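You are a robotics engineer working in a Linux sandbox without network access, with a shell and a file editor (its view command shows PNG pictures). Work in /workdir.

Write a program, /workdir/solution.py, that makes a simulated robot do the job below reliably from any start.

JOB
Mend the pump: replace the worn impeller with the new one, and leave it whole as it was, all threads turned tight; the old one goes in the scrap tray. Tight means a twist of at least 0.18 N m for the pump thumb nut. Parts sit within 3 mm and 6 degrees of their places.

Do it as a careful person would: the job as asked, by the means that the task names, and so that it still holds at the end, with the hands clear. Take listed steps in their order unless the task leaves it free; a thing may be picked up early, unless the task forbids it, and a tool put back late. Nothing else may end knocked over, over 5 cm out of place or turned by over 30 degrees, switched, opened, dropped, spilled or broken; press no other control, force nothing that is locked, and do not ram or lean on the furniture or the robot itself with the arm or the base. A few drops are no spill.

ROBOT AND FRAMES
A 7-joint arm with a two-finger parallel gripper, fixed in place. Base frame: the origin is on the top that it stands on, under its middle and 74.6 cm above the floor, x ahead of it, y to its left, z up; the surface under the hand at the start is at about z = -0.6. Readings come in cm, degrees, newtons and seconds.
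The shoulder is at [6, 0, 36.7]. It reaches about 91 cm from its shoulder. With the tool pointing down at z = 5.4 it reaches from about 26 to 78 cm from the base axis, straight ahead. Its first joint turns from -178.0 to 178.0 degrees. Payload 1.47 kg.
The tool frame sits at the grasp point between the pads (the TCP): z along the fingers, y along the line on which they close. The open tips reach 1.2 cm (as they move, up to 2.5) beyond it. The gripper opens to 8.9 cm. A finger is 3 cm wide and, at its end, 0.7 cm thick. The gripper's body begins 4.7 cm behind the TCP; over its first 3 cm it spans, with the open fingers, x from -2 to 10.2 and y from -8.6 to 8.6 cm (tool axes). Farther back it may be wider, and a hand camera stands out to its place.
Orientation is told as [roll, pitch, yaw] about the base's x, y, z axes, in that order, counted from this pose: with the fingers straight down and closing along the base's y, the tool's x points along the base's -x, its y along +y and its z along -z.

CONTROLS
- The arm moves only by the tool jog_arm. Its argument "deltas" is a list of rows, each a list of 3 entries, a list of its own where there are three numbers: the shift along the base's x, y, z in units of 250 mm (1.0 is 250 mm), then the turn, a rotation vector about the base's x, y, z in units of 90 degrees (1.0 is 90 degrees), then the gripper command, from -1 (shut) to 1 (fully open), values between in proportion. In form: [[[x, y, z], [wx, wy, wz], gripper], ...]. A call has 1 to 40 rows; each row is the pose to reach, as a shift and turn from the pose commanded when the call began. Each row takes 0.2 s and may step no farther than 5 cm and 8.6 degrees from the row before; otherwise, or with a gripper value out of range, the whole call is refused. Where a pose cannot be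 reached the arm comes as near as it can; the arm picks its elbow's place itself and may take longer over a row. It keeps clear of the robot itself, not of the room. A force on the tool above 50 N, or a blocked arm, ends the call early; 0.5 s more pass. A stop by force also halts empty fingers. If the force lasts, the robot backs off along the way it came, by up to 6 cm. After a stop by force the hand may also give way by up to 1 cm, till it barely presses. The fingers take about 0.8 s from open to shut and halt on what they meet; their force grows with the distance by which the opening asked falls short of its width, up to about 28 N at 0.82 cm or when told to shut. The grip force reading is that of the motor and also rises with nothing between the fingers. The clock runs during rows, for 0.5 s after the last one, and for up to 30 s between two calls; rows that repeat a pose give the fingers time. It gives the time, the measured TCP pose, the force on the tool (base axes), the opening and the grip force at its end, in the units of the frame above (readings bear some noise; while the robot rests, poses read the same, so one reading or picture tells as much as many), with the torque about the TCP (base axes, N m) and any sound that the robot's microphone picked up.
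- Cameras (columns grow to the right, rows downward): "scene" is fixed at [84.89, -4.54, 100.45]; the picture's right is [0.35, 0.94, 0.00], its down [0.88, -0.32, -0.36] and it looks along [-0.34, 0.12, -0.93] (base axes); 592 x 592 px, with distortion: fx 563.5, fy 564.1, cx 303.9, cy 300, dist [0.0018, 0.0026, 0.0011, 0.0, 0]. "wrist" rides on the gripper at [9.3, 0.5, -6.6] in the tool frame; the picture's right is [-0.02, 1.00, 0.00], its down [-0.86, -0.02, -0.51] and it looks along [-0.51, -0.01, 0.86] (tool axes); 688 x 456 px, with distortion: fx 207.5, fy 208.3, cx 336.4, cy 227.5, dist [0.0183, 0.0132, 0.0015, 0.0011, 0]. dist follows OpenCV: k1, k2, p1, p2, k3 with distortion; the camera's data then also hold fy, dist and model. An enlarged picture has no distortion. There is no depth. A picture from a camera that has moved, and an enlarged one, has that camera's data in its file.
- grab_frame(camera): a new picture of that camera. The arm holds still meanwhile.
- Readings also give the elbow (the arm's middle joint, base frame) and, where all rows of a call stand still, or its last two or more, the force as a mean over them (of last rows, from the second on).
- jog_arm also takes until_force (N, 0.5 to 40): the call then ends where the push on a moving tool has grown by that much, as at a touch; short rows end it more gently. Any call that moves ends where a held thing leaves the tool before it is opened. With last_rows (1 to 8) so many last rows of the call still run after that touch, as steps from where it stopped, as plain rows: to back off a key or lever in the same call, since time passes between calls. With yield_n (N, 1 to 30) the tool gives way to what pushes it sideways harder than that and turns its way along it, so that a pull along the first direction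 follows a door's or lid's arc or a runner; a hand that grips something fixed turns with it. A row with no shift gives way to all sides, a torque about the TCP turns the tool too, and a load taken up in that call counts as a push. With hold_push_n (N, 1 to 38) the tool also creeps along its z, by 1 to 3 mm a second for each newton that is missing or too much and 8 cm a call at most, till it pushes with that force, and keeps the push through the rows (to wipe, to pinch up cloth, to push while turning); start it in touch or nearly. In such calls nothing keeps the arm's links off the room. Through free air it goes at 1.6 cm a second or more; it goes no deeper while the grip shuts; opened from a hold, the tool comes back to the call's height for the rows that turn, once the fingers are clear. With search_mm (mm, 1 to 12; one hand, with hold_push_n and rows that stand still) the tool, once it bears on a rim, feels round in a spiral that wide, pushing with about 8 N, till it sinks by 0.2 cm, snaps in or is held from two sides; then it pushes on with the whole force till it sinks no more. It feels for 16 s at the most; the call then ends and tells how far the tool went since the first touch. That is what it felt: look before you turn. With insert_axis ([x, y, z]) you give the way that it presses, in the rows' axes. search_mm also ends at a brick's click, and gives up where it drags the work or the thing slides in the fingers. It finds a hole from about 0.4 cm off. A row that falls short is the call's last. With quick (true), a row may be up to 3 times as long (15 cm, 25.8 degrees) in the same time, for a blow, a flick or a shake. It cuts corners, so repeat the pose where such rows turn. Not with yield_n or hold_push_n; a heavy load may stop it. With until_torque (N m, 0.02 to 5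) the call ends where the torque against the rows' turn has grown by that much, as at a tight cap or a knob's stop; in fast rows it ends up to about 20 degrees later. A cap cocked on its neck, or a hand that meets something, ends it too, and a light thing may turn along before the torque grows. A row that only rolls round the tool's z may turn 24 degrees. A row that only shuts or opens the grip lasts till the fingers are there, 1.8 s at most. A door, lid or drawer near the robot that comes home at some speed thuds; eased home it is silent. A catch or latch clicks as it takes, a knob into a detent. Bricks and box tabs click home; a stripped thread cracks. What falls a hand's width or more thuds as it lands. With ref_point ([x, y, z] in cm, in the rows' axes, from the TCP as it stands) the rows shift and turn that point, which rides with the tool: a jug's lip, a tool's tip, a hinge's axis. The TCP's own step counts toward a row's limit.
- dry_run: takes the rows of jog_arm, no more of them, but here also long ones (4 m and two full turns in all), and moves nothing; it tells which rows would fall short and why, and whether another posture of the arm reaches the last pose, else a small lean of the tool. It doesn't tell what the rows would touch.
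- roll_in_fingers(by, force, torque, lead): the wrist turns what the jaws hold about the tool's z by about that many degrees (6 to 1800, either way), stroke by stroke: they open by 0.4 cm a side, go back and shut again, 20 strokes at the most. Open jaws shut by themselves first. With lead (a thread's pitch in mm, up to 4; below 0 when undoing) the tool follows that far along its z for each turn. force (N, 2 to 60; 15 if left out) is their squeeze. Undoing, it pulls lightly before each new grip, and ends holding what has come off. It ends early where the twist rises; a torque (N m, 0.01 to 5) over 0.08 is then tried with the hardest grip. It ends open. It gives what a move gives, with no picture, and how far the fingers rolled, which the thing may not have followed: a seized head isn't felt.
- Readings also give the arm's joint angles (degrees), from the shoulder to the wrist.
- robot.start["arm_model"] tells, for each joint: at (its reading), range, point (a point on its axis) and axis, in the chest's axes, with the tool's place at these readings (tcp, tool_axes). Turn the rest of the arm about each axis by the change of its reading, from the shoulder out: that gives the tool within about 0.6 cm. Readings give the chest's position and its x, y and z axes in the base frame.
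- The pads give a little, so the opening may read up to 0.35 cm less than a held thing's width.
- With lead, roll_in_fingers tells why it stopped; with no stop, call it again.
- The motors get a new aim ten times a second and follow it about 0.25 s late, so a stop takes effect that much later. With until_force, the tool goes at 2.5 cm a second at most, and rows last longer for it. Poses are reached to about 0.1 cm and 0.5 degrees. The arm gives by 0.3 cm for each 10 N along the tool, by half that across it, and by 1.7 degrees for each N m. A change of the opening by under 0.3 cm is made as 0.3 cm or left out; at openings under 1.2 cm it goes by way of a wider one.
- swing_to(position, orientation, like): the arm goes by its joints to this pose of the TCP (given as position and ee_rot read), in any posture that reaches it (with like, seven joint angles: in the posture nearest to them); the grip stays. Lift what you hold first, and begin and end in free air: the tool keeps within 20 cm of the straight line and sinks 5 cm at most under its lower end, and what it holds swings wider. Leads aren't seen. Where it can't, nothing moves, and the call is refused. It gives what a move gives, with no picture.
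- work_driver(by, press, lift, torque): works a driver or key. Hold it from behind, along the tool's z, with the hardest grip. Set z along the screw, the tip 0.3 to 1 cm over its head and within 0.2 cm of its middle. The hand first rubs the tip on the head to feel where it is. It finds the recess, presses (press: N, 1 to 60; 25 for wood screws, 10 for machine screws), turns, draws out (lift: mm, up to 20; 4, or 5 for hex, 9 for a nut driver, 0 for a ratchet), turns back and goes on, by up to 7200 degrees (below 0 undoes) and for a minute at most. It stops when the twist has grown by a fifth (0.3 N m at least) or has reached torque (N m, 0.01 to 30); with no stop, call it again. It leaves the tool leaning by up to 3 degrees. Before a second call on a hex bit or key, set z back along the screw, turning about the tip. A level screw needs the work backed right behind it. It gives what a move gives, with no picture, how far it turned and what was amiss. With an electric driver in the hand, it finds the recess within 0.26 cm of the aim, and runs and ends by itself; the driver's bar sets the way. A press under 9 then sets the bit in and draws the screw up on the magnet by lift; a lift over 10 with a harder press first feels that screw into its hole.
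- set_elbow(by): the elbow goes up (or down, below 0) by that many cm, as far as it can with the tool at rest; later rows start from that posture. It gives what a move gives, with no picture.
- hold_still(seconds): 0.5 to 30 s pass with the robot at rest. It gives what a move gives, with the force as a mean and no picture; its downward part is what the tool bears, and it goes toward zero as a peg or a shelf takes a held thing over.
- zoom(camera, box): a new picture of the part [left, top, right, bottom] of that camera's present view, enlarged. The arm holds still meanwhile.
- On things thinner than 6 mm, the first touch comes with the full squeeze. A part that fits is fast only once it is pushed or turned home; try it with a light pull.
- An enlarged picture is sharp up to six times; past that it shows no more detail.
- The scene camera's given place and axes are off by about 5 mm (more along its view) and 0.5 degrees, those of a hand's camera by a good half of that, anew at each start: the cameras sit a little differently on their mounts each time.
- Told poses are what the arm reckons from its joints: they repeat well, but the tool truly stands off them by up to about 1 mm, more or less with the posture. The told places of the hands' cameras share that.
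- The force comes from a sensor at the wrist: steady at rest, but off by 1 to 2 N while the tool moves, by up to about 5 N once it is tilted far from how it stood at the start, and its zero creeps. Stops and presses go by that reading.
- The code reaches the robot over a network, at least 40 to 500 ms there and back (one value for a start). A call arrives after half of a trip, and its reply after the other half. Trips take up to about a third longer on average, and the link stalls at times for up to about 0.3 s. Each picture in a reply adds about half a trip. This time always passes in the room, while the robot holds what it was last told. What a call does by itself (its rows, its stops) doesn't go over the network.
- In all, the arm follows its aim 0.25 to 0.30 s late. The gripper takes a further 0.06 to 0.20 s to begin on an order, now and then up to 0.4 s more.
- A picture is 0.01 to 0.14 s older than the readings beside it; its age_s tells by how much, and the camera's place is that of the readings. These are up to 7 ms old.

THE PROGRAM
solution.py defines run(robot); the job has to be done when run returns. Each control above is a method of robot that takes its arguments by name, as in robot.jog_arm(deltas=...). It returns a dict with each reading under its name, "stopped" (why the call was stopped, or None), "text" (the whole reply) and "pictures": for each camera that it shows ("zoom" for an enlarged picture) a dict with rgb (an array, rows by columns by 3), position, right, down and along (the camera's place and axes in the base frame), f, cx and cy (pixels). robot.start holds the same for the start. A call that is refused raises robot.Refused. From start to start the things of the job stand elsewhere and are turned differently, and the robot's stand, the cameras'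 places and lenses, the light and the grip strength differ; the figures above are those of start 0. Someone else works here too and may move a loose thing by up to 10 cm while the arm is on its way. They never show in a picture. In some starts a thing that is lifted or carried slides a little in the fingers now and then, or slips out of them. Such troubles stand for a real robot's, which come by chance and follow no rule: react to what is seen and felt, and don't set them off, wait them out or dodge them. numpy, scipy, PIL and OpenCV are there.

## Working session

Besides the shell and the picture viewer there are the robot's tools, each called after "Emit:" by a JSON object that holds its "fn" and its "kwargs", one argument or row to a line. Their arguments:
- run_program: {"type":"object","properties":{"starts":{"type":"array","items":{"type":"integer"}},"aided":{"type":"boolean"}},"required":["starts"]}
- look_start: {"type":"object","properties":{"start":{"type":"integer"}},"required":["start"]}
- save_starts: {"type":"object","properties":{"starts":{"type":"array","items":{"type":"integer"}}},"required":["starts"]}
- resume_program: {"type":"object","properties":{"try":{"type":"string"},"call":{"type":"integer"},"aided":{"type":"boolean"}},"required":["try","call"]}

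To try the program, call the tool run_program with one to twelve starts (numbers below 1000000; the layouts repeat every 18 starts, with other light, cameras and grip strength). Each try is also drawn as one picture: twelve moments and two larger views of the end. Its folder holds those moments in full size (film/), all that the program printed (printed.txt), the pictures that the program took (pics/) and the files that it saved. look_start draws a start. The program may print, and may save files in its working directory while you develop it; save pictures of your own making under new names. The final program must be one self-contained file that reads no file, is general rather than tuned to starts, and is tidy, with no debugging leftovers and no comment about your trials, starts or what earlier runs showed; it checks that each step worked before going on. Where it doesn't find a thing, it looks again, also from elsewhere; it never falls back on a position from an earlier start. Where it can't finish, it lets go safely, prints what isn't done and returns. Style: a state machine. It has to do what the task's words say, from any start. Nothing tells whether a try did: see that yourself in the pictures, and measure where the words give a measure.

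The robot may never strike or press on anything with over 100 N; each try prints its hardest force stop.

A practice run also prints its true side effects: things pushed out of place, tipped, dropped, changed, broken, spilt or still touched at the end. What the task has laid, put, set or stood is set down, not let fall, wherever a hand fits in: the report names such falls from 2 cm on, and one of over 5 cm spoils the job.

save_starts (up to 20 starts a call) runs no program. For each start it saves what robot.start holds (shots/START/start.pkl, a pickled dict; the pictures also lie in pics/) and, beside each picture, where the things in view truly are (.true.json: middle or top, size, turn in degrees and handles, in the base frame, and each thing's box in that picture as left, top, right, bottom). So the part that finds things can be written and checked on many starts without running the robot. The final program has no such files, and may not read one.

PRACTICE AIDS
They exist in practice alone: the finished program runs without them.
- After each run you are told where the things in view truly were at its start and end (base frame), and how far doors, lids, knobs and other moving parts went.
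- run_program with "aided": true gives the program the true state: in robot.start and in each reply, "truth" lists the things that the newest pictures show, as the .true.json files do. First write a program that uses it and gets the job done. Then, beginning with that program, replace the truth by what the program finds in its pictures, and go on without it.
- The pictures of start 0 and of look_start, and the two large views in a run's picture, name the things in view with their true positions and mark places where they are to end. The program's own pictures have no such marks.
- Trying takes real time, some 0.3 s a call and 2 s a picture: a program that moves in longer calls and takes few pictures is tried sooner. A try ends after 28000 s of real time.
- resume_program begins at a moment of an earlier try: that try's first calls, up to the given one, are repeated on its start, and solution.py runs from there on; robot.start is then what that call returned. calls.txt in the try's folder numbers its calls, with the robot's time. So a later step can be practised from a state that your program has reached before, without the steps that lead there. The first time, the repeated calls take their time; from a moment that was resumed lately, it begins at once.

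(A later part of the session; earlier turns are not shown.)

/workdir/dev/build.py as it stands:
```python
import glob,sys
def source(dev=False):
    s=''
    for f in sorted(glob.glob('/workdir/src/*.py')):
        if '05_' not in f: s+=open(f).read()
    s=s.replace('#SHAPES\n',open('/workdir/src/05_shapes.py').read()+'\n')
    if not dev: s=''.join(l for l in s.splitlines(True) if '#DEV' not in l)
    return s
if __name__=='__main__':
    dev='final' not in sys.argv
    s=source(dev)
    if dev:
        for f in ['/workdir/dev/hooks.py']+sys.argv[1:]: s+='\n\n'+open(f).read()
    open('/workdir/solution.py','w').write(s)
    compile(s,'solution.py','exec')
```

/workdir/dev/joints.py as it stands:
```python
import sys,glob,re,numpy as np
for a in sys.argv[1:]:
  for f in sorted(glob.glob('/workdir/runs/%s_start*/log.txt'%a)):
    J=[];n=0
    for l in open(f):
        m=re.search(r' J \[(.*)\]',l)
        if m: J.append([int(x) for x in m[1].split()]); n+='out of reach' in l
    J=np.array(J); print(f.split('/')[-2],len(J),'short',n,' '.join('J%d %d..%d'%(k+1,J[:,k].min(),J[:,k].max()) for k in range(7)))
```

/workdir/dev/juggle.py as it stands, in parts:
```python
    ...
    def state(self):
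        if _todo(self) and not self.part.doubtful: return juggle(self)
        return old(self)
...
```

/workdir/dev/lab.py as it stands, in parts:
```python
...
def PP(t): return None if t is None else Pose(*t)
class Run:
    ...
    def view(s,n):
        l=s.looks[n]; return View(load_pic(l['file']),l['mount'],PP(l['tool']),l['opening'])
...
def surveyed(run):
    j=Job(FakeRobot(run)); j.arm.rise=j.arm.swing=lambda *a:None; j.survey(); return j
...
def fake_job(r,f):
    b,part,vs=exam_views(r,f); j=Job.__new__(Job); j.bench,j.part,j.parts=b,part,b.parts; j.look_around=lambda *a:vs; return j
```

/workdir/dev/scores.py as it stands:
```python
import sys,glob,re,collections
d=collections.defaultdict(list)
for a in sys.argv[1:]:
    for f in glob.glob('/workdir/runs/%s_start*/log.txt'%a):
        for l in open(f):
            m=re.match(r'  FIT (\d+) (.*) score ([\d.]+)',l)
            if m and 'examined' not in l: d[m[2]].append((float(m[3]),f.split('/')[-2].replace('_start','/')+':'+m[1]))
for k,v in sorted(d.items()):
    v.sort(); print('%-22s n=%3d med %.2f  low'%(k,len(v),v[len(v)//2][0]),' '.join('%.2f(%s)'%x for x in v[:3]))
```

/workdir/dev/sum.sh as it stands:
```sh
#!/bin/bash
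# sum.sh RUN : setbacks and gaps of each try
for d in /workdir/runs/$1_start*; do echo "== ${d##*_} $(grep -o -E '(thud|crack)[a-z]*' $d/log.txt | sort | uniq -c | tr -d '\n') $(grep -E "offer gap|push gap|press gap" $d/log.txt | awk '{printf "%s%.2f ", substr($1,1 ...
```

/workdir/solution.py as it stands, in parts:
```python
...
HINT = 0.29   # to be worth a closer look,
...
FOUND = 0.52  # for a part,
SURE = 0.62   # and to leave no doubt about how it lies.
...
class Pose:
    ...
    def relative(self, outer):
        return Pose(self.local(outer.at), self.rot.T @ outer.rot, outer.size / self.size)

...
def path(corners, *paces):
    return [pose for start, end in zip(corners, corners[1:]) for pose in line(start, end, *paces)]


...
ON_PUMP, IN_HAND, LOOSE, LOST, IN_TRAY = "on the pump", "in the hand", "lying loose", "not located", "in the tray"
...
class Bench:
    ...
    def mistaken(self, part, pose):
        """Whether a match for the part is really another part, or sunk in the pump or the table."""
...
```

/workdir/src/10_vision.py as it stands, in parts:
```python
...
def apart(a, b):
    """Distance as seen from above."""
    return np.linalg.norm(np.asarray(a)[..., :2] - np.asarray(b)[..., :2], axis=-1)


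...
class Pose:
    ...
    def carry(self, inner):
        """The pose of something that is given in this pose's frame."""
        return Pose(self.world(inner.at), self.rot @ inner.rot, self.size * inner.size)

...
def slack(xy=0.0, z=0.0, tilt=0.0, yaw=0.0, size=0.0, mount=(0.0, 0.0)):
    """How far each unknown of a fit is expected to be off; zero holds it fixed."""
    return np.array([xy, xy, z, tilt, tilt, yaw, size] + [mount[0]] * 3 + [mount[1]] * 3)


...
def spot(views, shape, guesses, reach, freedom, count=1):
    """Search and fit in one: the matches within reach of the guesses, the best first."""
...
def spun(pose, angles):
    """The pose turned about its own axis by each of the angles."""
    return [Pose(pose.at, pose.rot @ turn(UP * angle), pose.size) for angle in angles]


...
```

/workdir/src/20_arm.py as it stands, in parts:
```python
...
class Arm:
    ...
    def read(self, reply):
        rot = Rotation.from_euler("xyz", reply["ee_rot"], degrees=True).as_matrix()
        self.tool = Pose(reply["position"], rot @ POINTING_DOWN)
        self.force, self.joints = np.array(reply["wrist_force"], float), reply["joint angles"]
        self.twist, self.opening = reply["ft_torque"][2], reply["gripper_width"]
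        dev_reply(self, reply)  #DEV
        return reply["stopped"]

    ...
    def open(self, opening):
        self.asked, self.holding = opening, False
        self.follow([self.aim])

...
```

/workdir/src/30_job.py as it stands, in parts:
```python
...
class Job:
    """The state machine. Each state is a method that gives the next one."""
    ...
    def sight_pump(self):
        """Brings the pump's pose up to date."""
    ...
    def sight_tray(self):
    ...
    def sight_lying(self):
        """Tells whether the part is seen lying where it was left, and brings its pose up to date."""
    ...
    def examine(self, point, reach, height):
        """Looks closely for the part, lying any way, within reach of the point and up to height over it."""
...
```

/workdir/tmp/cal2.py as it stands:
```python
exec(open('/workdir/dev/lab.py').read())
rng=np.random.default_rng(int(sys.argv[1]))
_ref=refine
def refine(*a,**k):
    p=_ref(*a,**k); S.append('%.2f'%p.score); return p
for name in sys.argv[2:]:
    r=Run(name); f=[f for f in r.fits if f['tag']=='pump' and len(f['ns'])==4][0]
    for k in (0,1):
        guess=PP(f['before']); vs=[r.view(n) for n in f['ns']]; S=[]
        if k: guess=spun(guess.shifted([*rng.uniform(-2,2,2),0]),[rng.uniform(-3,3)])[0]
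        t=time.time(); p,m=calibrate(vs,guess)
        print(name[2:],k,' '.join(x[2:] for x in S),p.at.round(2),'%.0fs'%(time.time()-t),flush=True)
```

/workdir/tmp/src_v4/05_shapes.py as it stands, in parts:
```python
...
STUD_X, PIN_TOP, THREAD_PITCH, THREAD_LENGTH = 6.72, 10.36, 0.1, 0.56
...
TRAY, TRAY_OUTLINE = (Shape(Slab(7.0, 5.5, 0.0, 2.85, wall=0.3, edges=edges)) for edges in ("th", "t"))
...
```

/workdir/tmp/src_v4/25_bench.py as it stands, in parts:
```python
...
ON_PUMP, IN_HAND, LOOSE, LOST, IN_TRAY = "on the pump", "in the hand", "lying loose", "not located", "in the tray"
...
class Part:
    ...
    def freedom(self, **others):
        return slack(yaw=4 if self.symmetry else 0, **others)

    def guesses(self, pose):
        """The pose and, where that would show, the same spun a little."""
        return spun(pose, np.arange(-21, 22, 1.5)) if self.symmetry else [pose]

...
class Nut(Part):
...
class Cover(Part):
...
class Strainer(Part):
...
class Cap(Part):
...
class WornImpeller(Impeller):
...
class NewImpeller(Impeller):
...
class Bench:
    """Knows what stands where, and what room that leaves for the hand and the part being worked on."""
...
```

```bash
cd /workdir && cat > dev/replay.py <<'E'
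"""replay.py RUNDIR... : repeats recorded sightings with the present source"""
exec(open('/workdir/dev/lab.py').read())
import collections
out=collections.defaultdict(list)
def job_at(r,f):
    l=r.looks[f['n']]; parts=[Nut(STUD_X),Nut(-STUD_X),Cover(),Strainer(),Cap(),WornImpeller(),NewImpeller(place=LOST)]
    for p,pl,po in zip(parts,l['places'],l['poses']): p.place,p.pose=pl,PP(po)
    j=Job.__new__(Job); j.bench=Bench(parts,PP(l['pump']),PP(l['tray']),None); j.parts=parts; j.part=parts[l['index']]; j.hold=PP(l['hold'])
    v=r.view(f['n']); j.arm=SimpleNamespace(tool=PP(l['tool']))
    if j.hold is not None: v.screens=[(j.part.shape,j.arm.tool.carry(j.hold))]
    j.look=j.look_down=lambda *a:v
    return j,v
for name in sys.argv[1:]:
    r=Run(name)
    t=time.time(); j=surveyed(name); l=next(iter(r.looks.values()))
    out['survey'].append((j.bench.pump.score,l['pump'][3],max(apart(j.bench.pump.at,l['pump'][0]),apart(j.bench.tray.at,l['tray'][0]),apart(j.spare.pose.at,l['poses'][-1][0])),time.time()-t,name))
    for f in r.fits:
        tag=f['tag']; old=PP(f['pose']); t=time.time()
        if tag=='examine' and f is not [g for g in r.fits if g['n']==f['n']][0]: continue
        if tag=='examine':
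            j=fake_job(r,f); p=j.examine(f['point'],f['reach'],f['height']); old=PP([g for g in r.fits if g['n']==f['n']][-1]['pose'])
        elif len(f['ns'])>1: continue
        else:
            j,v=job_at(r,f)
            if tag=='pump': j.sight_pump(); p=j.bench.pump
            elif tag=='tray': j.sight_tray(); p=j.bench.tray
            elif tag=='tray near': p=spot([v], TRAY_OUTLINE, spun(j.bench.tray, (0, -3, 3)), 2.5, slack(xy=0.3, z=0.1, yaw=2))[0]
            elif tag.endswith('lying'): j.sight_lying(); p=j.part.pose
            elif tag.endswith('held'):
                v.screens=[]; p=spot([v], j.part.shape, j.part.guesses(PP(f['before'])), 0.8, j.part.freedom(xy=0.2, z=0.2))[0]
            else: continue
        out[tag].append((p.score,old.score,np.linalg.norm(p.at-old.at),time.time()-t,'%s:%d'%(name,f['n'])))
for k,v in sorted(out.items()):
    a=np.array([x[:4] for x in v]); print('%-20s n=%3d new min %.2f old min %.2f maxshift %.2f time %.1f'%(k,len(v),a[:,0].min(),a[:,1].min(),a[:,2].max(),a[:,3].mean()),[('%.2f'%x[0],'%.2f'%x[1],'%.2f'%x[2],x[4]) for x in v if x[0]<x[1]-0.05 or x[2]>0.12][:4])
E
(OMP_NUM_THREADS=1 python3 dev/replay.py $(cd runs; ls -d 024_* | head -7) > tmp/c1.txt 2>&1 &) ; OMP_NUM_THREADS=1 timeout 560 python3 dev/replay.py $(cd runs; ls -d 024_* | tail -5; ls -d 025_*) > tmp/c2.txt 2>&1; cat tmp/c1.txt tmp/c2.txt
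```

```text
cover held           n= 14 new min 0.80 old min 0.80 maxshift 0.00 time 0.6 []
cover lying          n= 13 new min 0.82 old min 0.82 maxshift 0.00 time 0.4 []
examine              n= 22 new min 0.17 old min 0.17 maxshift 0.00 time 5.0 []
new impeller held    n= 14 new min 0.81 old min 0.82 maxshift 0.01 time 0.1 [('0.83', '0.89', '0.00', '024_start0:298'), ('0.81', '0.86', '0.00', '024_start0:301'), ('0.86', '0.91', '0.01', '024_start10:312'), ('0.85', '0.90', '0.00', '024_start3:290')]
new impeller lying   n=  7 new min 0.89 old min 0.89 maxshift 0.00 time 0.1 []
pump                 n= 52 new min 0.59 old min 0.59 maxshift 0.01 time 1.3 []
shaft cap held       n= 14 new min 0.96 old min 0.96 maxshift 0.00 time 0.0 []
shaft cap lying      n= 15 new min 0.88 old min 0.22 maxshift 1.46 time 0.0 [('0.88', '0.22', '1.46', '024_start0:332')]
strainer held        n= 14 new min 0.87 old min 0.87 maxshift 0.00 time 0.0 []
strainer lying       n= 14 new min 0.76 old min 0.76 maxshift 0.00 time 0.0 []
survey               n=  7 new min 0.73 old min 0.73 maxshift 0.46 time 3.8 [('0.81', '0.81', '0.34', '024_start0'), ('0.74', '0.74', '0.18', '024_start10'), ('0.79', '0.80', '0.46', '024_start11'), ('0.73', '0.73', '0.14', '024_start13')]
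thumb nut held       n= 30 new min 0.94 old min 0.94 maxshift 0.00 time 0.0 []
thumb nut lying      n= 32 new min 0.85 old min 0.00 maxshift 1.44 time 0.0 [('0.93', '0.00', '1.44', '024_start3:597')]
tray                 n= 10 new min 0.65 old min 0.56 maxshift 1.23 time 0.5 [('0.65', '0.56', '0.15', '024_start0:541'), ('0.86', '0.69', '0.18', '024_start10:226'), ('0.87', '0.57', '0.34', '024_start10:527'), ('0.92', '0.76', '0.30', '024_start11:551')]
tray near            n= 16 new min 0.63 old min 0.33 maxshift 1.03 time 0.1 [('0.66', '0.57', '0.13', '024_start0:231'), ('0.63', '0.50', '0.28', '024_start0:234'), ('0.85', '0.49', '0.39', '024_start10:218'), ('0.82', '0.42', '0.59', '024_start10:221')]
worn impeller lying  n= 12 new min 0.68 old min 0.68 maxshift 0.00 time 0.0 []
cover held           n= 20 new min 0.76 old min 0.64 maxshift 0.01 time 0.6 []
cover lying          n= 18 new min 0.84 old min 0.84 maxshift 0.00 time 0.4 []
examine              n= 16 new min 0.73 old min 0.73 maxshift 0.00 time 5.1 []
new impeller held    n= 16 new min 0.81 old min 0.82 maxshift 0.00 time 0.1 [('0.82', '0.88', '0.00', '024_start9:287')]
new impeller lying   n=  8 new min 0.89 old min 0.89 maxshift 0.00 time 0.1 []
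pump                 n= 59 new min 0.62 old min 0.62 maxshift 0.01 time 1.4 []
shaft cap held       n= 16 new min 0.94 old min 0.94 maxshift 0.00 time 0.0 []
shaft cap lying      n= 17 new min 0.88 old min 0.16 maxshift 1.07 time 0.0 [('0.88', '0.16', '1.07', '024_start9:307')]
strainer held        n= 16 new min 0.89 old min 0.89 maxshift 0.00 time 0.0 []
strainer lying       n= 16 new min 0.76 old min 0.76 maxshift 0.00 time 0.0 []
survey               n= 17 new min 0.72 old min 0.72 maxshift 0.82 time 3.8 [('0.81', '0.81', '0.21', '024_start4'), ('0.79', '0.79', '0.25', '024_start5'), ('0.85', '0.85', '0.25', '024_start7'), ('0.82', '0.82', '0.82', '024_start8')]
thumb nut held       n= 33 new min 0.88 old min 0.88 maxshift 0.00 time 0.0 []
thumb nut lying      n= 33 new min 0.82 old min 0.82 maxshift 0.00 time 0.0 []
tray                 n= 10 new min 0.64 old min 0.61 maxshift 0.29 time 0.6 [('0.87', '0.68', '0.25', '024_start4:518'), ('0.87', '0.69', '0.29', '024_start5:556'), ('0.67', '0.65', '0.25', '024_start7:519'), ('0.88', '0.61', '0.21', '024_start8:511')]
tray near            n= 12 new min 0.72 old min 0.47 maxshift 1.62 time 0.1 [('0.91', '0.49', '0.15', '024_start4:222'), ('0.83', '0.56', '0.14', '024_start4:225'), ('0.72', '0.49', '0.35', '024_start5:202'), ('0.91', '0.64', '0.18', '024_start7:224')]
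worn impeller lying  n= 16 new min 0.70 old min 0.70 maxshift 0.00 time 0.0 []
```

```bash
cd /workdir && python3 - <<'E'
import sys; sys.path.insert(0,'dev'); from ed import F
f=F('30')
f.rep('''            if pose.score > SURE:
                bench.tray = pose''','''            if pose.score > FOUND:
                bench.tray = pose''')
f.rep('''                print(f"Setback with the {self.part.name} in {state.__name__}: {trouble}.")
''','''                subject = "bench" if self.mount is None else self.part.name
                print(f"Setback with the {subject} in {state.__name__}: {trouble}.")
''')
f.rep('''                if len(points) < (3 if hint.score > HINT else 1) and all(apart(point, other) > 2 for other in points) and not bench.mistaken(part, hint):
''','''                wanted = len(points) < (3 if hint.score > HINT else 1)
                if wanted and all(apart(point, other) > 2 for other in points) and not bench.mistaken(part, hint):
''')
f.rep('''        undone = [f"the {part.name} is {part.place} and not fitted anew" for part in (self.spare, *self.kept) if not part.fast]
        if self.worn.place != IN_TRAY:
            undone.insert(0, f"the worn impeller is {self.worn.place}, not in the scrap tray")
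''','''        undone = [f"fitting the {part.name} (it is {part.place})" for part in self.unfitted]
        if self.worn.place != IN_TRAY:
            undone.insert(0, f"scrapping the worn impeller (it is {self.worn.place})")
''')
f.rep('''        waiting = [part for part in self.parts if part.leaving]
        waiting += [part for part in (self.spare, *reversed(self.kept)) if not part.fast]
''','''        waiting = [part for part in self.parts if part.leaving] + self.unfitted
''')
f.rep('''    # ------------------------------------------------------------ looking
''','''    @property
    def unfitted(self):
        return [part for part in (self.spare, *reversed(self.kept)) if not part.fast]

    # ------------------------------------------------------------ looking
''')
f=F('10')
f.rep('''        if len(best) < count and all(apart(pose.at, other.at) > 1.5 or pose.relative(other).tilt > 35 for other in best):
''','''        if len(best) < count and all(apart(pose.at, kept.at) > 1.5 or pose.relative(kept).tilt > 35 for kept in best):
''')
E
python3 dev/build.py final && awk 'length>120{print FILENAME": "NR}' solution.py; python3 dev/build.py; cp -r src tmp/src_v5
```

```text
(no output)
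```

Emit:
{"fn": "run_program", "kwargs": {
  "starts": [55,56,60,66,69,72,77,79,80,85,89,100]
}}

```text
start 55: the program ran to its end; ended at 14327 s after 5968 calls; force stops 0; side effects: none; picture: runs/026_start55/film.png
truly, at the start (base frame, cm): drain pump middle [48.0, 20.8, 4.5], turned 0.0 degrees; new impeller middle [25.5, 17.9, 0.3], turned -142.0 degrees; lint strainer middle [48.0, 20.1, 9.6], turned 0.0 degrees; pump cover middle [48.0, 20.1, 11.6], turned 0.0 degrees; pump thumb nut middle [41.1, 20.1, 9.9], turned 0.0 degrees; pump thumb nut middle [54.8, 20.0, 9.9], turned 0.0 degrees; drainer scrap top [66.3, 27.8, -0.4], turned 10.0 degrees
truly, at the end (base frame, cm): drain pump middle [47.7, 20.7, 4.5], turned 1.0 degrees; lint strainer middle [47.7, 19.9, 9.6], turned 7.0 degrees; pump cover middle [47.7, 19.9, 11.6], turned 0.0 degrees; pump thumb nut middle [40.9, 19.8, 9.9], turned -121.0 degrees; pump thumb nut middle [39.7, 38.6, 0.5], turned -105.0 degrees; worn impeller middle [66.4, 28.0, 0.7], turned 2.0 degrees; drainer scrap top [66.3, 27.8, -0.4], turned 10.0 degrees
19 lines; Not done: fitting the thumb nut (it is not located).

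start 56: the program ran to its end; ended at 1028 s after 495 calls; force stops 0; side effects: none; picture: runs/026_start56/film.png
truly, at the start (base frame, cm): drain pump middle [43.6, 19.5, 5.0], turned 13.0 degrees; new impeller middle [23.2, 16.3, 1.6], turned 52.0 degrees; lint strainer middle [43.8, 18.8, 10.0], turned 13.0 degrees; pump cover middle [43.8, 18.8, 12.0], turned 13.0 degrees; pump thumb nut middle [37.2, 17.2, 10.4], turned -89.0 degrees; pump thumb nut middle [50.4, 20.3, 10.3], turned 13.0 degrees; drainer scrap top [69.7, 20.2, 0.2], turned 3.0 degrees
truly, at the end (base frame, cm): drain pump middle [43.6, 19.5, 5.0], turned 13.0 degrees; lint strainer middle [44.0, 18.8, 10.0], turned 14.0 degrees; pump cover middle [43.9, 18.7, 12.0], turned 13.0 degrees; pump thumb nut middle [37.2, 17.2, 10.3], turned -118.0 degrees; pump thumb nut middle [50.4, 20.2, 10.3], turned -116.0 degrees; worn impeller middle [69.7, 20.2, 1.3], turned -2.0 degrees; drainer scrap top [69.7, 20.2, 0.2], turned 3.0 degrees; spare part board middle [23.4, 20.2, 0.2], turned -7.0 degrees; scrap tray middle [69.7, 20.2, 1.3], turned 3.0 degrees
1 lines; The pump is mended and the worn impeller lies in the scrap tray.

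start 60: the program ran to its end; ended at 1038 s after 512 calls; force stops 0; side effects: none; picture: runs/026_start60/film.png
truly, at the start (base frame, cm): drain pump middle [38.5, 19.4, 4.6], turned -60.0 degrees; new impeller middle [20.4, 19.0, 1.2], turned 100.0 degrees; lint strainer middle [37.8, 19.0, 9.7], turned -60.0 degrees; pump cover middle [37.8, 19.0, 11.7], turned -60.0 degrees; pump thumb nut middle [34.4, 24.9, 10.0], turned -60.0 degrees; pump thumb nut middle [41.2, 13.1, 10.2], turned -100.0 degrees; drainer scrap top [59.6, 19.2, -0.2], turned 30.0 degrees; scrap tray middle [59.6, 19.2, 0.9], turned 30.0 degrees; spare part board middle [16.2, 17.0, -0.2], turned 17.0 degrees
truly, at the end (base frame, cm): drain pump middle [38.3, 19.5, 4.6], turned -60.0 degrees; lint strainer middle [37.7, 19.2, 9.7], turned -60.0 degrees; pump cover middle [37.7, 19.1, 11.7], turned -60.0 degrees; pump thumb nut middle [34.2, 24.9, 10.0], turned 28.0 degrees; pump thumb nut middle [41.1, 13.2, 10.0], turned -72.0 degrees; worn impeller middle [59.6, 19.3, 0.9], turned -75.0 degrees; drainer scrap top [59.6, 19.2, -0.2], turned 30.0 degrees; spare part board middle [16.2, 17.0, -0.2], turned 17.0 degrees; scrap tray middle [59.6, 19.2, 0.9], turned 30.0 degrees; pump leaflet middle [31.2, 54.8, 12.6], turned 5.0 degrees
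1 lines; The pump is mended and the worn impeller lies in the scrap tray.

start 66: the program ran to its end; ended at 1086 s after 572 calls; force stops 0; side effects: none; picture: runs/026_start66/film.png
truly, at the start (base frame, cm): drain pump middle [44.8, 4.5, 4.4], turned 32.0 degrees; new impeller middle [20.4, 7.8, 1.0], turned -123.0 degrees; lint strainer middle [45.2, 3.8, 9.6], turned 32.0 degrees; pump cover middle [45.2, 3.8, 11.6], turned 32.0 degrees; pump thumb nut middle [39.3, 0.1, 9.9], turned 32.0 degrees; pump thumb nut middle [51.1, 7.4, 9.9], turned 32.0 degrees; drainer scrap top [69.5, 8.9, -0.5], turned -36.0 degrees; spare part board middle [20.9, 10.9, -0.5], turned -20.0 degrees
truly, at the end (base frame, cm): drain pump middle [44.7, 4.6, 4.4], turned 33.0 degrees; lint strainer middle [45.2, 4.0, 9.6], turned 36.0 degrees; pump cover middle [45.2, 4.0, 11.6], turned 34.0 degrees; pump thumb nut middle [39.3, 0.2, 9.9], turned -175.0 degrees; pump thumb nut middle [50.9, 7.8, 9.9], turned -178.0 degrees; worn impeller middle [69.6, 9.1, 0.6], turned 44.0 degrees; drainer scrap top [69.5, 8.9, -0.5], turned -36.0 degrees; spare part board middle [20.9, 10.9, -0.5], turned -20.0 degrees; scrap tray middle [69.5, 8.9, 0.6], turned -36.0 degrees
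2 lines; The pump is mended and the worn impeller lies in the scrap tray.

start 69: the program ran to its end; ended at 985 s after 529 calls; force stops 0; side effects: none; picture: runs/026_start69/film.png
truly, at the start (base frame, cm): drain pump middle [51.0, 31.8, 5.1], turned 15.0 degrees; new impeller middle [28.3, 26.0, 1.6], turned 135.0 degrees; lint strainer middle [51.2, 31.0, 10.3], turned 15.0 degrees; pump cover middle [51.2, 31.0, 12.4], turned 15.0 degrees; pump thumb nut middle [44.5, 29.2, 10.8], turned -56.0 degrees; pump thumb nut middle [58.0, 32.7, 10.6], turned 15.0 degrees; drainer scrap top [73.8, 24.0, 0.1], turned -34.0 degrees; spare part board middle [27.9, 26.0, 0.1], turned 7.0 degrees
truly, at the end (base frame, cm): drain pump middle [50.9, 31.7, 5.1], turned 15.0 degrees; lint strainer middle [51.3, 30.9, 10.3], turned 16.0 degrees; pump cover middle [51.2, 31.0, 12.4], turned 15.0 degrees; pump thumb nut middle [44.3, 29.1, 10.6], turned 109.0 degrees; pump thumb nut middle [57.9, 32.7, 10.6], turned -95.0 degrees; worn impeller middle [73.8, 23.9, 1.2], turned -8.0 degrees; drainer scrap top [73.8, 24.0, 0.1], turned -34.0 degrees; spare part board middle [27.9, 26.0, 0.1], turned 7.0 degrees; pump leaflet middle [49.0, 58.8, 13.0], turned 0.0 degrees; scrap tray middle [73.8, 24.0, 1.2], turned -34.0 degrees
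1 lines; The pump is mended and the worn impeller lies in the scrap tray.

start 72: the program ran to its end; ended at 1023 s after 531 calls; force stops 0; side effects: none; picture: runs/026_start72/film.png
truly, at the start (base frame, cm): drain pump middle [45.0, 10.6, 4.6], turned -68.0 degrees; new impeller middle [31.9, 21.7, 1.0], turned -60.0 degrees; lint strainer middle [44.3, 10.3, 9.7], turned -68.0 degrees; pump cover middle [44.3, 10.3, 11.7], turned -68.0 degrees; pump thumb nut middle [41.7, 16.6, 10.1], turned -13.0 degrees; pump thumb nut middle [46.9, 4.1, 10.1], turned 61.0 degrees; drainer scrap top [75.7, 10.9, -0.2], turned 22.0 degrees
truly, at the end (base frame, cm): drain pump middle [44.9, 10.5, 4.6], turned -67.0 degrees; lint strainer middle [44.3, 10.2, 9.7], turned -72.0 degrees; pump cover middle [44.2, 10.2, 11.7], turned -67.0 degrees; pump thumb nut middle [41.5, 16.5, 10.0], turned -3.0 degrees; pump thumb nut middle [46.8, 4.0, 10.0], turned 72.0 degrees; worn impeller middle [74.9, 10.8, 0.9], turned -75.0 degrees; drainer scrap top [75.7, 10.9, -0.2], turned 22.0 degrees; spare part board middle [29.0, 15.9, -0.2], turned -4.0 degrees
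2 lines; The pump is mended and the worn impeller lies in the scrap tray.

start 77: the program ran to its end; ended at 1088 s after 518 calls; force stops 0; side effects: none; picture: runs/026_start77/film.png
truly, at the start (base frame, cm): drain pump middle [41.9, 19.6, 4.7], turned -51.0 degrees; new impeller middle [18.9, 15.9, 1.4], turned -77.0 degrees; lint strainer middle [41.3, 19.1, 9.7], turned -51.0 degrees; pump cover middle [41.3, 19.1, 11.7], turned -51.0 degrees; pump thumb nut middle [37.1, 24.4, 10.1], turned -178.0 degrees; pump thumb nut middle [45.6, 13.9, 10.2], turned 145.0 degrees; drainer scrap top [65.2, 10.5, -0.1], turned -20.0 degrees; spare part board middle [18.1, 12.3, -0.1], turned -10.0 degrees; pump leaflet middle [43.6, 49.3, 12.8], turned -6.0 degrees
truly, at the end (base frame, cm): drain pump middle [41.8, 19.5, 4.7], turned -51.0 degrees; lint strainer middle [41.3, 19.1, 9.7], turned -52.0 degrees; pump cover middle [41.3, 19.1, 11.7], turned -51.0 degrees; pump thumb nut middle [37.0, 24.3, 10.0], turned -45.0 degrees; pump thumb nut middle [45.5, 13.8, 10.0], turned -15.0 degrees; worn impeller middle [65.2, 10.5, 1.0], turned -55.0 degrees; drainer scrap top [65.2, 10.5, -0.1], turned -20.0 degrees; spare part board middle [18.1, 12.3, -0.1], turned -10.0 degrees; pump leaflet middle [43.6, 49.3, 12.8], turned -6.0 degrees; scrap tray middle [65.2, 10.5, 1.0], turned -20.0 degrees
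2 lines; The pump is mended and the worn impeller lies in the scrap tray.

start 79: the program ran to its end; ended at 1255 s after 538 calls; force stops 0; side effects: none; picture: runs/026_start79/film.png
truly, at the start (base frame, cm): drain pump middle [52.5, 13.7, 4.7], turned -12.0 degrees; new impeller middle [24.7, 14.8, 1.4], turned 117.0 degrees; lint strainer middle [52.3, 12.9, 9.7], turned -12.0 degrees; pump cover middle [52.3, 12.9, 11.7], turned -12.0 degrees; pump thumb nut middle [45.8, 14.3, 10.1], turned -5.0 degrees; pump thumb nut middle [58.9, 11.5, 10.1], turned 27.0 degrees; drainer scrap top [76.4, 20.9, 0.0], turned -3.0 degrees; pump leaflet middle [42.4, 54.4, 12.8], turned 6.0 degrees; spare part board middle [24.2, 16.1, 0.0], turned 35.0 degrees
truly, at the end (base frame, cm): drain pump middle [52.5, 13.7, 4.7], turned -12.0 degrees; lint strainer middle [52.4, 13.0, 9.7], turned -13.0 degrees; pump cover middle [52.4, 12.9, 11.7], turned -12.0 degrees; pump thumb nut middle [45.8, 14.3, 10.0], turned -138.0 degrees; pump thumb nut middle [58.9, 11.5, 10.0], turned -103.0 degrees; worn impeller middle [75.6, 20.5, 1.0], turned -10.0 degrees; drainer scrap top [76.4, 20.9, 0.0], turned -3.0 degrees; spare part board middle [24.2, 16.1, 0.0], turned 35.0 degrees; scrap tray middle [76.4, 20.9, 1.1], turned -3.0 degrees
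2 lines; The pump is mended and the worn impeller lies in the scrap tray.

start 80: the program ran to its end; ended at 1349 s after 552 calls; force stops 0; side effects: none; picture: runs/026_start80/film.png
truly, at the start (base frame, cm): drain pump middle [45.2, -27.8, 5.2], turned -37.0 degrees; new impeller middle [27.2, -10.9, 1.7], turned -109.0 degrees; lint strainer middle [44.7, -28.4, 10.2], turned -37.0 degrees; pump cover middle [44.7, -28.4, 12.2], turned -37.0 degrees; pump thumb nut middle [39.3, -24.3, 10.7], turned 60.0 degrees; pump thumb nut middle [50.1, -32.5, 10.5], turned -37.0 degrees; drainer scrap top [55.8, -50.8, 0.3], turned -32.0 degrees; pump leaflet middle [67.1, -6.7, 13.2], turned -52.0 degrees; spare part board middle [22.6, -9.5, 0.3], turned -55.0 degrees; purple t-shirt middle [34.6, 30.2, 3.2], its own corners (two of the hem, then the upper outer ends) [[30.0, 26.0, 0.1], [34.3, 29.3, 0.1], [43.5, 24.3, 0.0], [26.1, 32.4, 0.0]], the middle of its top edge [42.5, 34.8, 0.4], 19% lying open
truly, at the end (base frame, cm): drain pump middle [45.2, -27.8, 5.2], turned -37.0 degrees; lint strainer middle [44.8, -28.6, 10.2], turned -36.0 degrees; pump cover middle [44.6, -28.5, 12.2], turned -37.0 degrees; pump thumb nut middle [39.3, -24.3, 10.5], turned 16.0 degrees; pump thumb nut middle [50.1, -32.5, 10.5], turned 82.0 degrees; worn impeller middle [55.2, -50.1, 1.4], turned -45.0 degrees; drainer scrap top [55.8, -50.8, 0.3], turned -32.0 degrees; spare part board middle [22.6, -9.5, 0.3], turned -55.0 degrees; pump leaflet middle [67.1, -6.7, 13.2], turned -52.0 degrees; scrap tray middle [55.8, -50.8, 1.4], turned -32.0 degrees
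3 lines; The pump is mended and the worn impeller lies in the scrap tray.

start 85: the program ran to its end; ended at 1263 s after 538 calls; force stops 0; side effects: none; picture: runs/026_start85/film.png
truly, at the start (base frame, cm): drain pump middle [44.8, 29.2, 4.4], turned -27.0 degrees; new impeller middle [22.7, 20.5, 1.1], turned -44.0 degrees; lint strainer middle [44.5, 28.5, 9.4], turned -27.0 degrees; pump cover middle [44.5, 28.5, 11.4], turned -27.0 degrees; pump thumb nut middle [38.5, 31.5, 9.8], turned -33.0 degrees; pump thumb nut middle [50.4, 25.5, 9.8], turned 30.0 degrees; drainer scrap top [70.0, 20.0, -0.3], turned 2.0 degrees; pump leaflet middle [42.0, 58.3, 12.6], turned -1.0 degrees; spare part board middle [22.2, 23.7, -0.3], turned 24.0 degrees; scrap tray middle [70.0, 20.0, 0.8], turned 2.0 degrees
truly, at the end (base frame, cm): drain pump middle [44.7, 29.2, 4.4], turned -26.0 degrees; lint strainer middle [44.4, 28.6, 9.4], turned -31.0 degrees; pump cover middle [44.4, 28.5, 11.4], turned -26.0 degrees; pump thumb nut middle [38.4, 31.5, 9.7], turned 52.0 degrees; pump thumb nut middle [50.3, 25.5, 9.7], turned 135.0 degrees; worn impeller middle [70.1, 20.1, 0.8], turned -46.0 degrees; drainer scrap top [70.0, 20.0, -0.3], turned 2.0 degrees; spare part board middle [22.2, 23.7, -0.3], turned 24.0 degrees; pump leaflet middle [42.0, 58.3, 12.6], turned -1.0 degrees; scrap tray middle [70.0, 20.0, 0.8], turned 2.0 degrees
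3 lines; The pump is mended and the worn impeller lies in the scrap tray.

start 89: the program ran to its end; ended at 990 s after 510 calls; force stops 0; side effects: none; picture: runs/026_start89/film.png
truly, at the start (base frame, cm): drain pump middle [44.7, 18.1, 4.8], turned 38.0 degrees; new impeller middle [29.2, 11.4, 1.5], turned -22.0 degrees; pump cover middle [45.2, 17.5, 11.7], turned 38.0 degrees; pump thumb nut middle [40.0, 13.4, 10.1], turned -172.0 degrees; pump thumb nut middle [50.4, 21.6, 10.1], turned 119.0 degrees; drainer scrap top [67.7, 18.1, 0.1], turned 14.0 degrees; pump leaflet middle [49.3, 55.1, 13.0], turned -2.0 degrees; scrap tray middle [67.7, 18.1, 1.2], turned 14.0 degrees; spare part board middle [25.5, 12.7, 0.1], turned 9.0 degrees
truly, at the end (base frame, cm): drain pump middle [44.5, 18.0, 4.8], turned 38.0 degrees; lint strainer middle [45.0, 17.5, 9.7], turned 37.0 degrees; pump cover middle [45.0, 17.5, 11.7], turned 38.0 degrees; pump thumb nut middle [39.7, 13.4, 10.0], turned -173.0 degrees; pump thumb nut middle [50.2, 21.5, 10.0], turned -147.0 degrees; worn impeller middle [67.8, 18.1, 1.1], turned 35.0 degrees; drainer scrap top [67.7, 18.1, 0.1], turned 14.0 degrees; spare part board middle [25.5, 12.7, 0.1], turned 9.0 degrees; scrap tray middle [67.7, 18.1, 1.2], turned 14.0 degrees
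2 lines; The pump is mended and the worn impeller lies in the scrap tray.

start 100: the program ran to its end; ended at 1092 s after 514 calls; force stops 0; side effects: none; picture: runs/026_start100/film.png
truly, at the start (base frame, cm): drain pump middle [31.4, -32.0, 4.3], turned -64.0 degrees; new impeller middle [22.1, -8.1, 1.1], turned -121.0 degrees; lint strainer middle [30.7, -32.4, 9.1], turned -64.0 degrees; pump cover middle [30.7, -32.4, 11.1], turned -64.0 degrees; pump thumb nut middle [27.9, -26.5, 9.5], turned -26.0 degrees; pump thumb nut middle [33.6, -38.3, 9.5], turned 78.0 degrees; drainer scrap top [51.9, -48.5, -0.4], turned -25.0 degrees
truly, at the end (base frame, cm): drain pump middle [31.3, -31.9, 4.3], turned -65.0 degrees; lint strainer middle [30.8, -32.4, 9.1], turned -65.0 degrees; pump cover middle [30.7, -32.3, 11.1], turned -65.0 degrees; pump thumb nut middle [27.9, -26.4, 9.4], turned -36.0 degrees; pump thumb nut middle [33.5, -38.2, 9.4], turned -16.0 degrees; worn impeller middle [52.1, -48.2, 0.7], turned -61.0 degrees; drainer scrap top [51.9, -48.5, -0.4], turned -25.0 degrees; spare part board middle [17.5, -9.2, -0.4], turned -58.0 degrees; scrap tray middle [51.9, -48.5, 0.7], turned -25.0 degrees
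truly, parts that move: teal apple box lid turns from 90 (shut) to 0 (open) degrees: -0 at the start, -0 to -0 on the way, -0 at the end
1 lines; The pump is mended and the worn impeller lies in the scrap tray.
```

```bash
cd /workdir && dev/sum.sh 026; python3 dev/scores.py 026 | cut -c1-120; grep -n -E "STATE|FIT|TROUBLE|EXAMINE|TILE|GRASP|SET DOWN" runs/026_start55/log.txt | awk '/STATE fetch thumb nut/{c++} c>=2' | head -70 | cut -c1-200
```

```text
== start100  of2.64 pu-0.27 of0.18 pu0.06 pr-0.05 of-0.07 of-0.03 of0.48 of0.44  tw 0.32/2 0.36/8 
== start55       1 thud of-0.14 pu-0.21 of0.07 pu0.06 pr-0.02 of-0.09 of-0.01 of0.56  tw 0.39/6 
1 thumb nut in park: it slipped out of the fingers.
1 new impeller in fetch: it is no longer where it was.
1 cover in offer: it has turned in the fingers.
1 thumb nut in offer: it slipped out of the fingers.
2 thumb nut in locate: the arm does not reach that far.
1 thumb nut in offer: it slipped out of the fingers.
11 thumb nut in locate: the arm does not reach that far.
1  the thumb nut (it is not located).
== start56  of2.71 pu-0.24 of0.07 pu-0.07 pr-0.08 of-0.10 of-0.08 of0.43 of0.41  tw 0.35/5 0.34/6 
== start60  of2.70 pu-0.17 of0.04 pu-0.08 pr-0.05 of-0.09 of-0.04 of0.55 of0.56  tw 0.31/4 0.37/6 
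== start66  of-0.04 pu-0.06 of0.20 pu0.19 pr0.01 of0.07 of0.04 of0.52 of0.51  tw 0.33/4 0.38/6 
1 strainer in fetch: it is no longer where it was.
== start69  of2.83 pu-0.20 of0.26 pu0.26 pr-0.05 of-0.01 of0.01 of0.65 of0.61  tw 0.33/5 0.31/5 
== start72  of2.74 pu-0.23 of0.20 pu0.18 pr-0.07 of-0.09 of-0.02 of0.54 of0.52  tw 0.32/5 0.35/7 
1 strainer in fetch: it is no longer where it was.
== start77  of2.78 pu-0.24 of0.16 pu0.15 pr-0.08 of-0.09 of-0.05 of0.47 of0.64  tw 0.33/4 0.31/5 
1 thumb nut in fetch: the fingers did not get hold of it.
== start79  of2.74 pu-0.13 of0.23 pu0.11 pr-0.01 of-0.06 of-0.01 of0.47 of0.48  tw 0.3/4 0.33/3 
1 cover in fetch: the fingers did not get hold of it.
== start80       1 thud of2.52 pu-0.17 of0.13 pu0.04 pr-0.07 of-0.06 of-0.07 of0.68 of0.54  tw 0.34/5 0.37/5 
2 thumb nut in park: it slipped out of the fingers.
== start85  of2.70 pu-0.26 of0.14 pu0.03 pr-0.06 of0.02 of0.03 of0.47 of0.52  tw 0.39/7 0.34/3 
1 thumb nut in park: it slipped out of the fingers.
1 thumb nut in offer: it slipped out of the fingers.
== start89  of2.68 pu-0.27 of0.16 pu0.14 pr-0.07 of-0.03 of-0.01 of0.41 of0.44  tw 0.31/5 0.33/9 
1 new impeller in offer: the arm did not get to [45.  17.5 15.2].
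cover free             n= 26 med 0.86  low 0.39(026/55:455) 0.80(026/77:367) 0.81(026/56:363)
cover held             n= 26 med 0.85  low 0.39(026/55:455) 0.81(026/56:363) 0.81(026/77:367)
cover lying            n= 26 med 0.88  low 0.79(026/55:489) 0.81(026/55:448) 0.82(026/66:433)
cover seated           n= 24 med 0.81  low 0.76(026/56:372) 0.79(026/56:151) 0.79(026/66:449)
new impeller free      n= 25 med 0.88  low 0.80(026/79:257) 0.81(026/89:254) 0.83(026/100:288)
new impeller held      n= 25 med 0.87  low 0.81(026/56:267) 0.81(026/79:257) 0.81(026/80:321)
new impeller lying     n= 14 med 0.92  low 0.10(026/55:315) 0.88(026/77:271) 0.89(026/56:263)
new impeller seated    n= 12 med 0.81  low 0.75(026/66:353) 0.77(026/55:386) 0.77(026/56:295)
pump                   n= 97 med 0.85  low 0.60(026/72:530) 0.67(026/72:20) 0.71(026/77:517)
pump near              n=215 med 0.77  low 0.46(026/60:450) 0.53(026/56:428) 0.53(026/60:227)
shaft cap free         n= 24 med 0.99  low 0.83(026/55:397) 0.95(026/56:303) 0.96(026/100:325)
shaft cap held         n= 24 med 1.00  low 0.89(026/55:397) 0.94(026/56:306) 0.96(026/72:320)
shaft cap lying        n= 24 med 0.97  low 0.84(026/56:212) 0.90(026/66:357) 0.92(026/60:222)
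shaft cap seated       n= 24 med 1.00  low 0.94(026/89:183) 0.97(026/77:337) 0.98(026/66:198)
strainer free          n= 24 med 0.96  low 0.86(026/56:340) 0.90(026/77:345) 0.91(026/55:436)
strainer held          n= 24 med 0.95  low 0.87(026/56:340) 0.87(026/89:356) 0.90(026/77:345)
strainer lying         n= 26 med 0.84  low 0.00(026/66:392) 0.07(026/72:347) 0.73(026/56:189)
strainer seated        n= 24 med 0.87  low 0.74(026/56:352) 0.77(026/80:398) 0.81(026/100:370)
thumb nut free         n= 49 med 0.98  low 0.93(026/55:578) 0.93(026/66:457) 0.95(026/56:380)
thumb nut held         n= 49 med 0.99  low 0.92(026/66:457) 0.93(026/55:578) 0.95(026/56:380)
thumb nut lying        n= 47 med 0.92  low 0.82(026/72:127) 0.85(026/66:510) 0.85(026/89:136)
thumb nut seated       n= 47 med 0.96  low 0.89(026/66:566) 0.89(026/89:24) 0.90(026/55:121)
tray                   n= 23 med 0.83  low 0.63(026/55:18) 0.67(026/80:18) 0.67(026/80:548)
tray near              n= 12 med 0.89  low 0.75(026/100:219) 0.75(026/56:235) 0.83(026/77:207)
worn impeller lying    n= 23 med 0.90  low 0.74(026/56:243) 0.77(026/56:492) 0.83(026/72:528)
worn impeller seated   n= 12 med 0.85  low 0.78(026/56:218) 0.79(026/77:188) 0.83(026/80:268)
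647:STATE fetch thumb nut call 570 t 1192.7
650:  FIT 574 thumb nut lying score 0.96 [45.01 34.28  0.09] yaw 172.0 tilt 0.0 d(tool) [-0.02  0.01  0.  ]
654:  FIT 578 thumb nut held score 0.93 [44.99 34.22  0.04] yaw 172.0 tilt 0.0 d(tool) [-0.06 -0.02  0.05]
655:  FIT 578 thumb nut free score 0.93 [44.99 34.22  0.04] yaw 172.0 tilt 0.2 d(tool) [-0.07 -0.02  0.05]
656:STATE offer thumb nut call 578 t 1208.1
659:TROUBLE offer thumb nut it slipped out of the fingers
660:STATE regroup thumb nut call 580 t 1214.7
664:STATE choose thumb nut call 583 t 1218.7
665:STATE locate thumb nut call 583 t 1218.7
670:  TILE 591 [46.44 31.98 -0.8 ] 0.76/t0[46.2 32.4 -0. ] 0.43/t177[46.2 32.4  0.4]
675:  EXAMINE 599 [46.17 32.44 -0.8 ] 0.39/t2[46.1 32.5  0. ] 0.29/t20[46.1 32.2  0.1]
676:  EXAMINE 599 [46.17 32.44 -0.8 ] 0.40/t2[46.1 32.5  0. ] 0.20/t174[46.1 32.5  0.4]
677:  FIT 599 thumb nut examined score 0.40 [46.13 32.47  0.01] yaw 0.0 tilt 1.6 d(tool) [0.3  0.5  8.96]
682:  EXAMINE 607 [47.69 19.91  9.03] 0.24/t45[47.3 21.2 11.9] 0.20/t155[47.4 21.1 12.2]
683:  EXAMINE 607 [47.69 19.91  9.03] 0.23/t46[47.3 21.2 11.8] 0.19/t147[47.4 21.2 11.9]
684:  FIT 607 thumb nut examined score 0.23 [47.34 21.25 11.85] yaw -32.7 tilt 45.5 d(tool) [ 9.37 -4.44 -3.11]
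689:  EXAMINE 615 [40.85 19.89  9.03] 0.69/t1[40.8 19.9  9.8]x 0.68/t2[40.8 19.9  9.8]x
690:  EXAMINE 615 [40.85 19.89  9.03] 0.68/t1[40.8 19.9  9.8]x 0.28/t176[40.8 19.9  9.8]x
691:  FIT 615 thumb nut examined score 0.00 [40.85 19.89  9.9 ] yaw 0.0 tilt 0.0 d(tool) [  3.27 -12.92  -0.95]
696:  EXAMINE 623 [54.53 19.93  9.03] 0.15/t113[55.1 21.7 12.6] 0.14/t65[54.8 21.5 12.8]
697:  EXAMINE 623 [54.53 19.93  9.03] 0.14/t120[55.1 21.8 12.7] 0.14/t14[54.8 21.6 12.1]
698:  FIT 623 thumb nut examined score 0.14 [55.14 21.76 12.74] yaw 12.4 tilt 120.3 d(tool) [  4.88 -12.89  -5.06]
703:  TILE 631 [46.44 13.98 -0.8 ] 0.27/t83[41.3 25.   1.2] 0.25/t89[41.3 21.  -0. ]x
708:  EXAMINE 639 [41.3  25.05 -0.8 ] 0.24/t70[41.  23.4  0.6] 0.24/t88[41.2 24.8  0.4]
709:  EXAMINE 639 [41.3  25.05 -0.8 ] 0.24/t70[41.  23.4  0.6] 0.21/t110[40.8 23.3  0. ]x
710:  FIT 639 thumb nut examined score 0.24 [41.03 23.36  0.57] yaw 167.5 tilt 69.8 d(tool) [9.47 2.44 7.79]
715:  TILE 647 [64.44 31.98 -0.8 ] 0.26/t162[66.7 28.1  0.7]x 0.20/t4[64.7 27.2  0.6]
720:  EXAMINE 655 [64.66 27.18 -0.8 ] 0.18/t156[66.  28.2  0.6]x 0.17/t137[66.3 28.7  1.1]x
721:  EXAMINE 655 [64.66 27.18 -0.8 ] 0.17/t75[64.6 27.   0.2]x 0.14/t49[65.  26.8  0.5]
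722:  FIT 655 thumb nut examined score 0.14 [64.98 26.77  0.49] yaw -173.0 tilt 48.5 d(tool) [ -2.51 -19.74   8.15]
727:  TILE 663 [28.44 31.98 -0.8 ] 0.21/t89[23.9 32.6 -0. ]x 0.21/t11[38.7 24.4  0.2]
732:  EXAMINE 671 [38.68 24.37 -0.8 ] 0.25/t91[38.9 24.3  0.2]x 0.21/t53[39.1 24.3  0.1]x
733:  EXAMINE 671 [38.68 24.37 -0.8 ] 0.23/t92[39.  24.3 -0.1]x 0.19/t18[39.4 24.3  0.1]
734:  FIT 671 thumb nut examined score 0.19 [39.37 24.3   0.06] yaw -0.8 tilt 17.5 d(tool) [8.95 4.99 8.87]
739:  TILE 679 [46.44 49.98 -0.8 ] 0.19/t90[51.4 61.4  0.6] 0.19/t86[39.8 60.7  1.1]
744:  EXAMINE 687 [51.38 61.42 -0.8 ] 0.16/t91[50.9 61.   1. ] 0.15/t98[53.  60.6  0.4]
745:  EXAMINE 687 [51.38 61.42 -0.8 ] 0.15/t92[50.9 61.   1. ] 0.15/t93[50.8 60.9  1.2]
746:  FIT 687 thumb nut examined score 0.15 [50.86 60.98  1.02] yaw -85.4 tilt 91.7 d(tool) [-27.45  -7.64   7.07]
751:  TILE 695 [64.44 49.98 -0.8 ] 0.20/t80[59.7 53.   0.7] 0.19/t89[59.7 53.2  0.8]
756:  EXAMINE 703 [59.69 52.96 -0.8 ] 0.18/t85[59.5 53.   0.7] 0.18/t86[59.2 53.3  1.2]
757:  EXAMINE 703 [59.69 52.96 -0.8 ] 0.21/t76[59.5 53.   0.6] 0.21/t84[59.5 53.   0.7]
758:  FIT 703 thumb nut examined score 0.21 [59.54 53.02  0.55] yaw -86.2 tilt 75.6 d(tool) [-20.78 -12.25   7.65]
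763:  TILE 711 [28.44 49.98 -0.8 ] 0.17/t86[36.2 58.1  1.2] 0.17/t9[35.6 56.   0.6]
768:  EXAMINE 719 [36.2 58.1 -0.8] 0.11/t48[35.9 58.6  0.8] 0.11/t68[36.4 59.2  0.8]
769:  EXAMINE 719 [36.2 58.1 -0.8] 0.15/t89[36.4 58.8  1.2] 0.11/t61[35.9 58.8  1.3]
770:  FIT 719 thumb nut examined score 0.15 [36.38 58.8   1.2 ] yaw -86.3 tilt 89.1 d(tool) [-28.35   1.84   6.9 ]
775:  TILE 727 [64.44 13.98 -0.8 ] 0.24/t93[73.1 25.7  0.9] 0.21/t90[57.5 24.4  0.6]
780:  EXAMINE 735 [73.06 25.73 -0.8 ] 0.18/t75[71.5 25.5  0.7] 0.16/t70[71.7 25.4  1. ]
781:  EXAMINE 735 [73.06 25.73 -0.8 ] 0.15/t101[71.8 25.3  0.2]x 0.11/t19[71.7 25.5  0.6]
782:  FIT 735 thumb nut examined score 0.11 [71.73 25.48  0.61] yaw 99.3 tilt 18.7 d(tool) [ -5.27 -25.81   8.28]
787:  TILE 743 [28.44 13.98 -0.8 ] 0.23/t25[39.4 23.9  0. ] 0.22/t72[40.6 23.   0.4]
792:  EXAMINE 751 [39.37 23.85 -0.8 ] 0.23/t93[38.9 24.1  0.4] 0.23/t73[41.  23.1  0.6]
793:  EXAMINE 751 [39.37 23.85 -0.8 ] 0.27/t92[38.9 24.3 -0.1]x 0.21/t87[38.9 24.3 -0.1]x
794:  FIT 751 thumb nut examined score 0.15 [39.13 24.11  0.26] yaw -179.2 tilt 7.4 d(tool) [9.39 5.23 8.69]
799:  TILE 759 [46.44 -4.02 -0.8 ] 0.14/t88[42.7 -9.9 -0.1]x 0.12/t14[43.3 -1.6  0.3]
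804:  EXAMINE 767 [43.28 -1.55 -0.8 ] 0.00/t0[43.2 -1.6  0.1] 0.00/t45[43.2 -1.9  0.4]
805:  EXAMINE 767 [43.28 -1.55 -0.8 ] 0.00/t0[43.3 -1.6  0.1] 0.00/t90[43.3 -1.6  0.1]x
806:  FIT 767 thumb nut examined score 0.00 [43.28 -1.55  0.07] yaw 0.0 tilt 0.0 d(tool) [ 23.19 -24.45   8.84]
811:  TILE 775 [82.44 31.98 -0.8 ] 0.18/t90[74.8 28.7  0.1]x 0.18/t81[71.7 25.1  0.1]x
816:  EXAMINE 783 [75.07 25.82 -0.8 ] 0.18/t81[75.8 25.3  0.3] 0.15/t74[75.6 25.4  0.1]x
817:  EXAMINE 783 [75.07 25.82 -0.8 ] 0.16/t81[75.7 25.2 -0.1]x 0.13/t111[75.3 25.3  0.5]
818:  FIT 783 thumb nut examined score 0.13 [75.33 25.28  0.49] yaw 94.7 tilt 111.4 d(tool) [ -7.53 -29.46   7.31]
823:  TILE 791 [10.44 31.98 -0.8 ] 0.20/t90[20.8 26.7 -0.1]x 0.18/t79[20.6 26.8 -0.1]x
828:  EXAMINE 799 [21.12 26.43 -0.8 ] 0.18/t73[20.6 26.6  0.2]x 0.15/t102[20.9 26.3 -0.1]x
829:  EXAMINE 799 [21.12 26.43 -0.8 ] 0.21/t101[20.7 26.4 -1.1]x 0.18/t107[20.8 26.7  0. ]x
830:  FIT 799 thumb nut examined score 0.14 [21.08 26.54 -0.04] yaw -60.1 tilt 19.3 d(tool) [ 0.96 25.98  8.95]
835:  TILE 807 [46.44 67.98 -0.8 ] 0.20/t94[35.2 65.5  0.4] 0.18/t7[45.2 60.2  0.8]
840:  EXAMINE 815 [35.23 65.53 -0.8 ] 0.14/t89[36.5 64.6  1.8] 0.14/t68[34.5 65.3  0.8]
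841:  EXAMINE 815 [35.23 65.53 -0.8 ] 0.14/t89[36.5 64.6  1.8] 0.11/t7[36.4 64.5  2.6]
842:  FIT 815 thumb nut examined score 0.14 [36.53 64.6   1.8 ] yaw 1.1 tilt 89.3 d(tool) [-34.32  -0.22   6.29]
```

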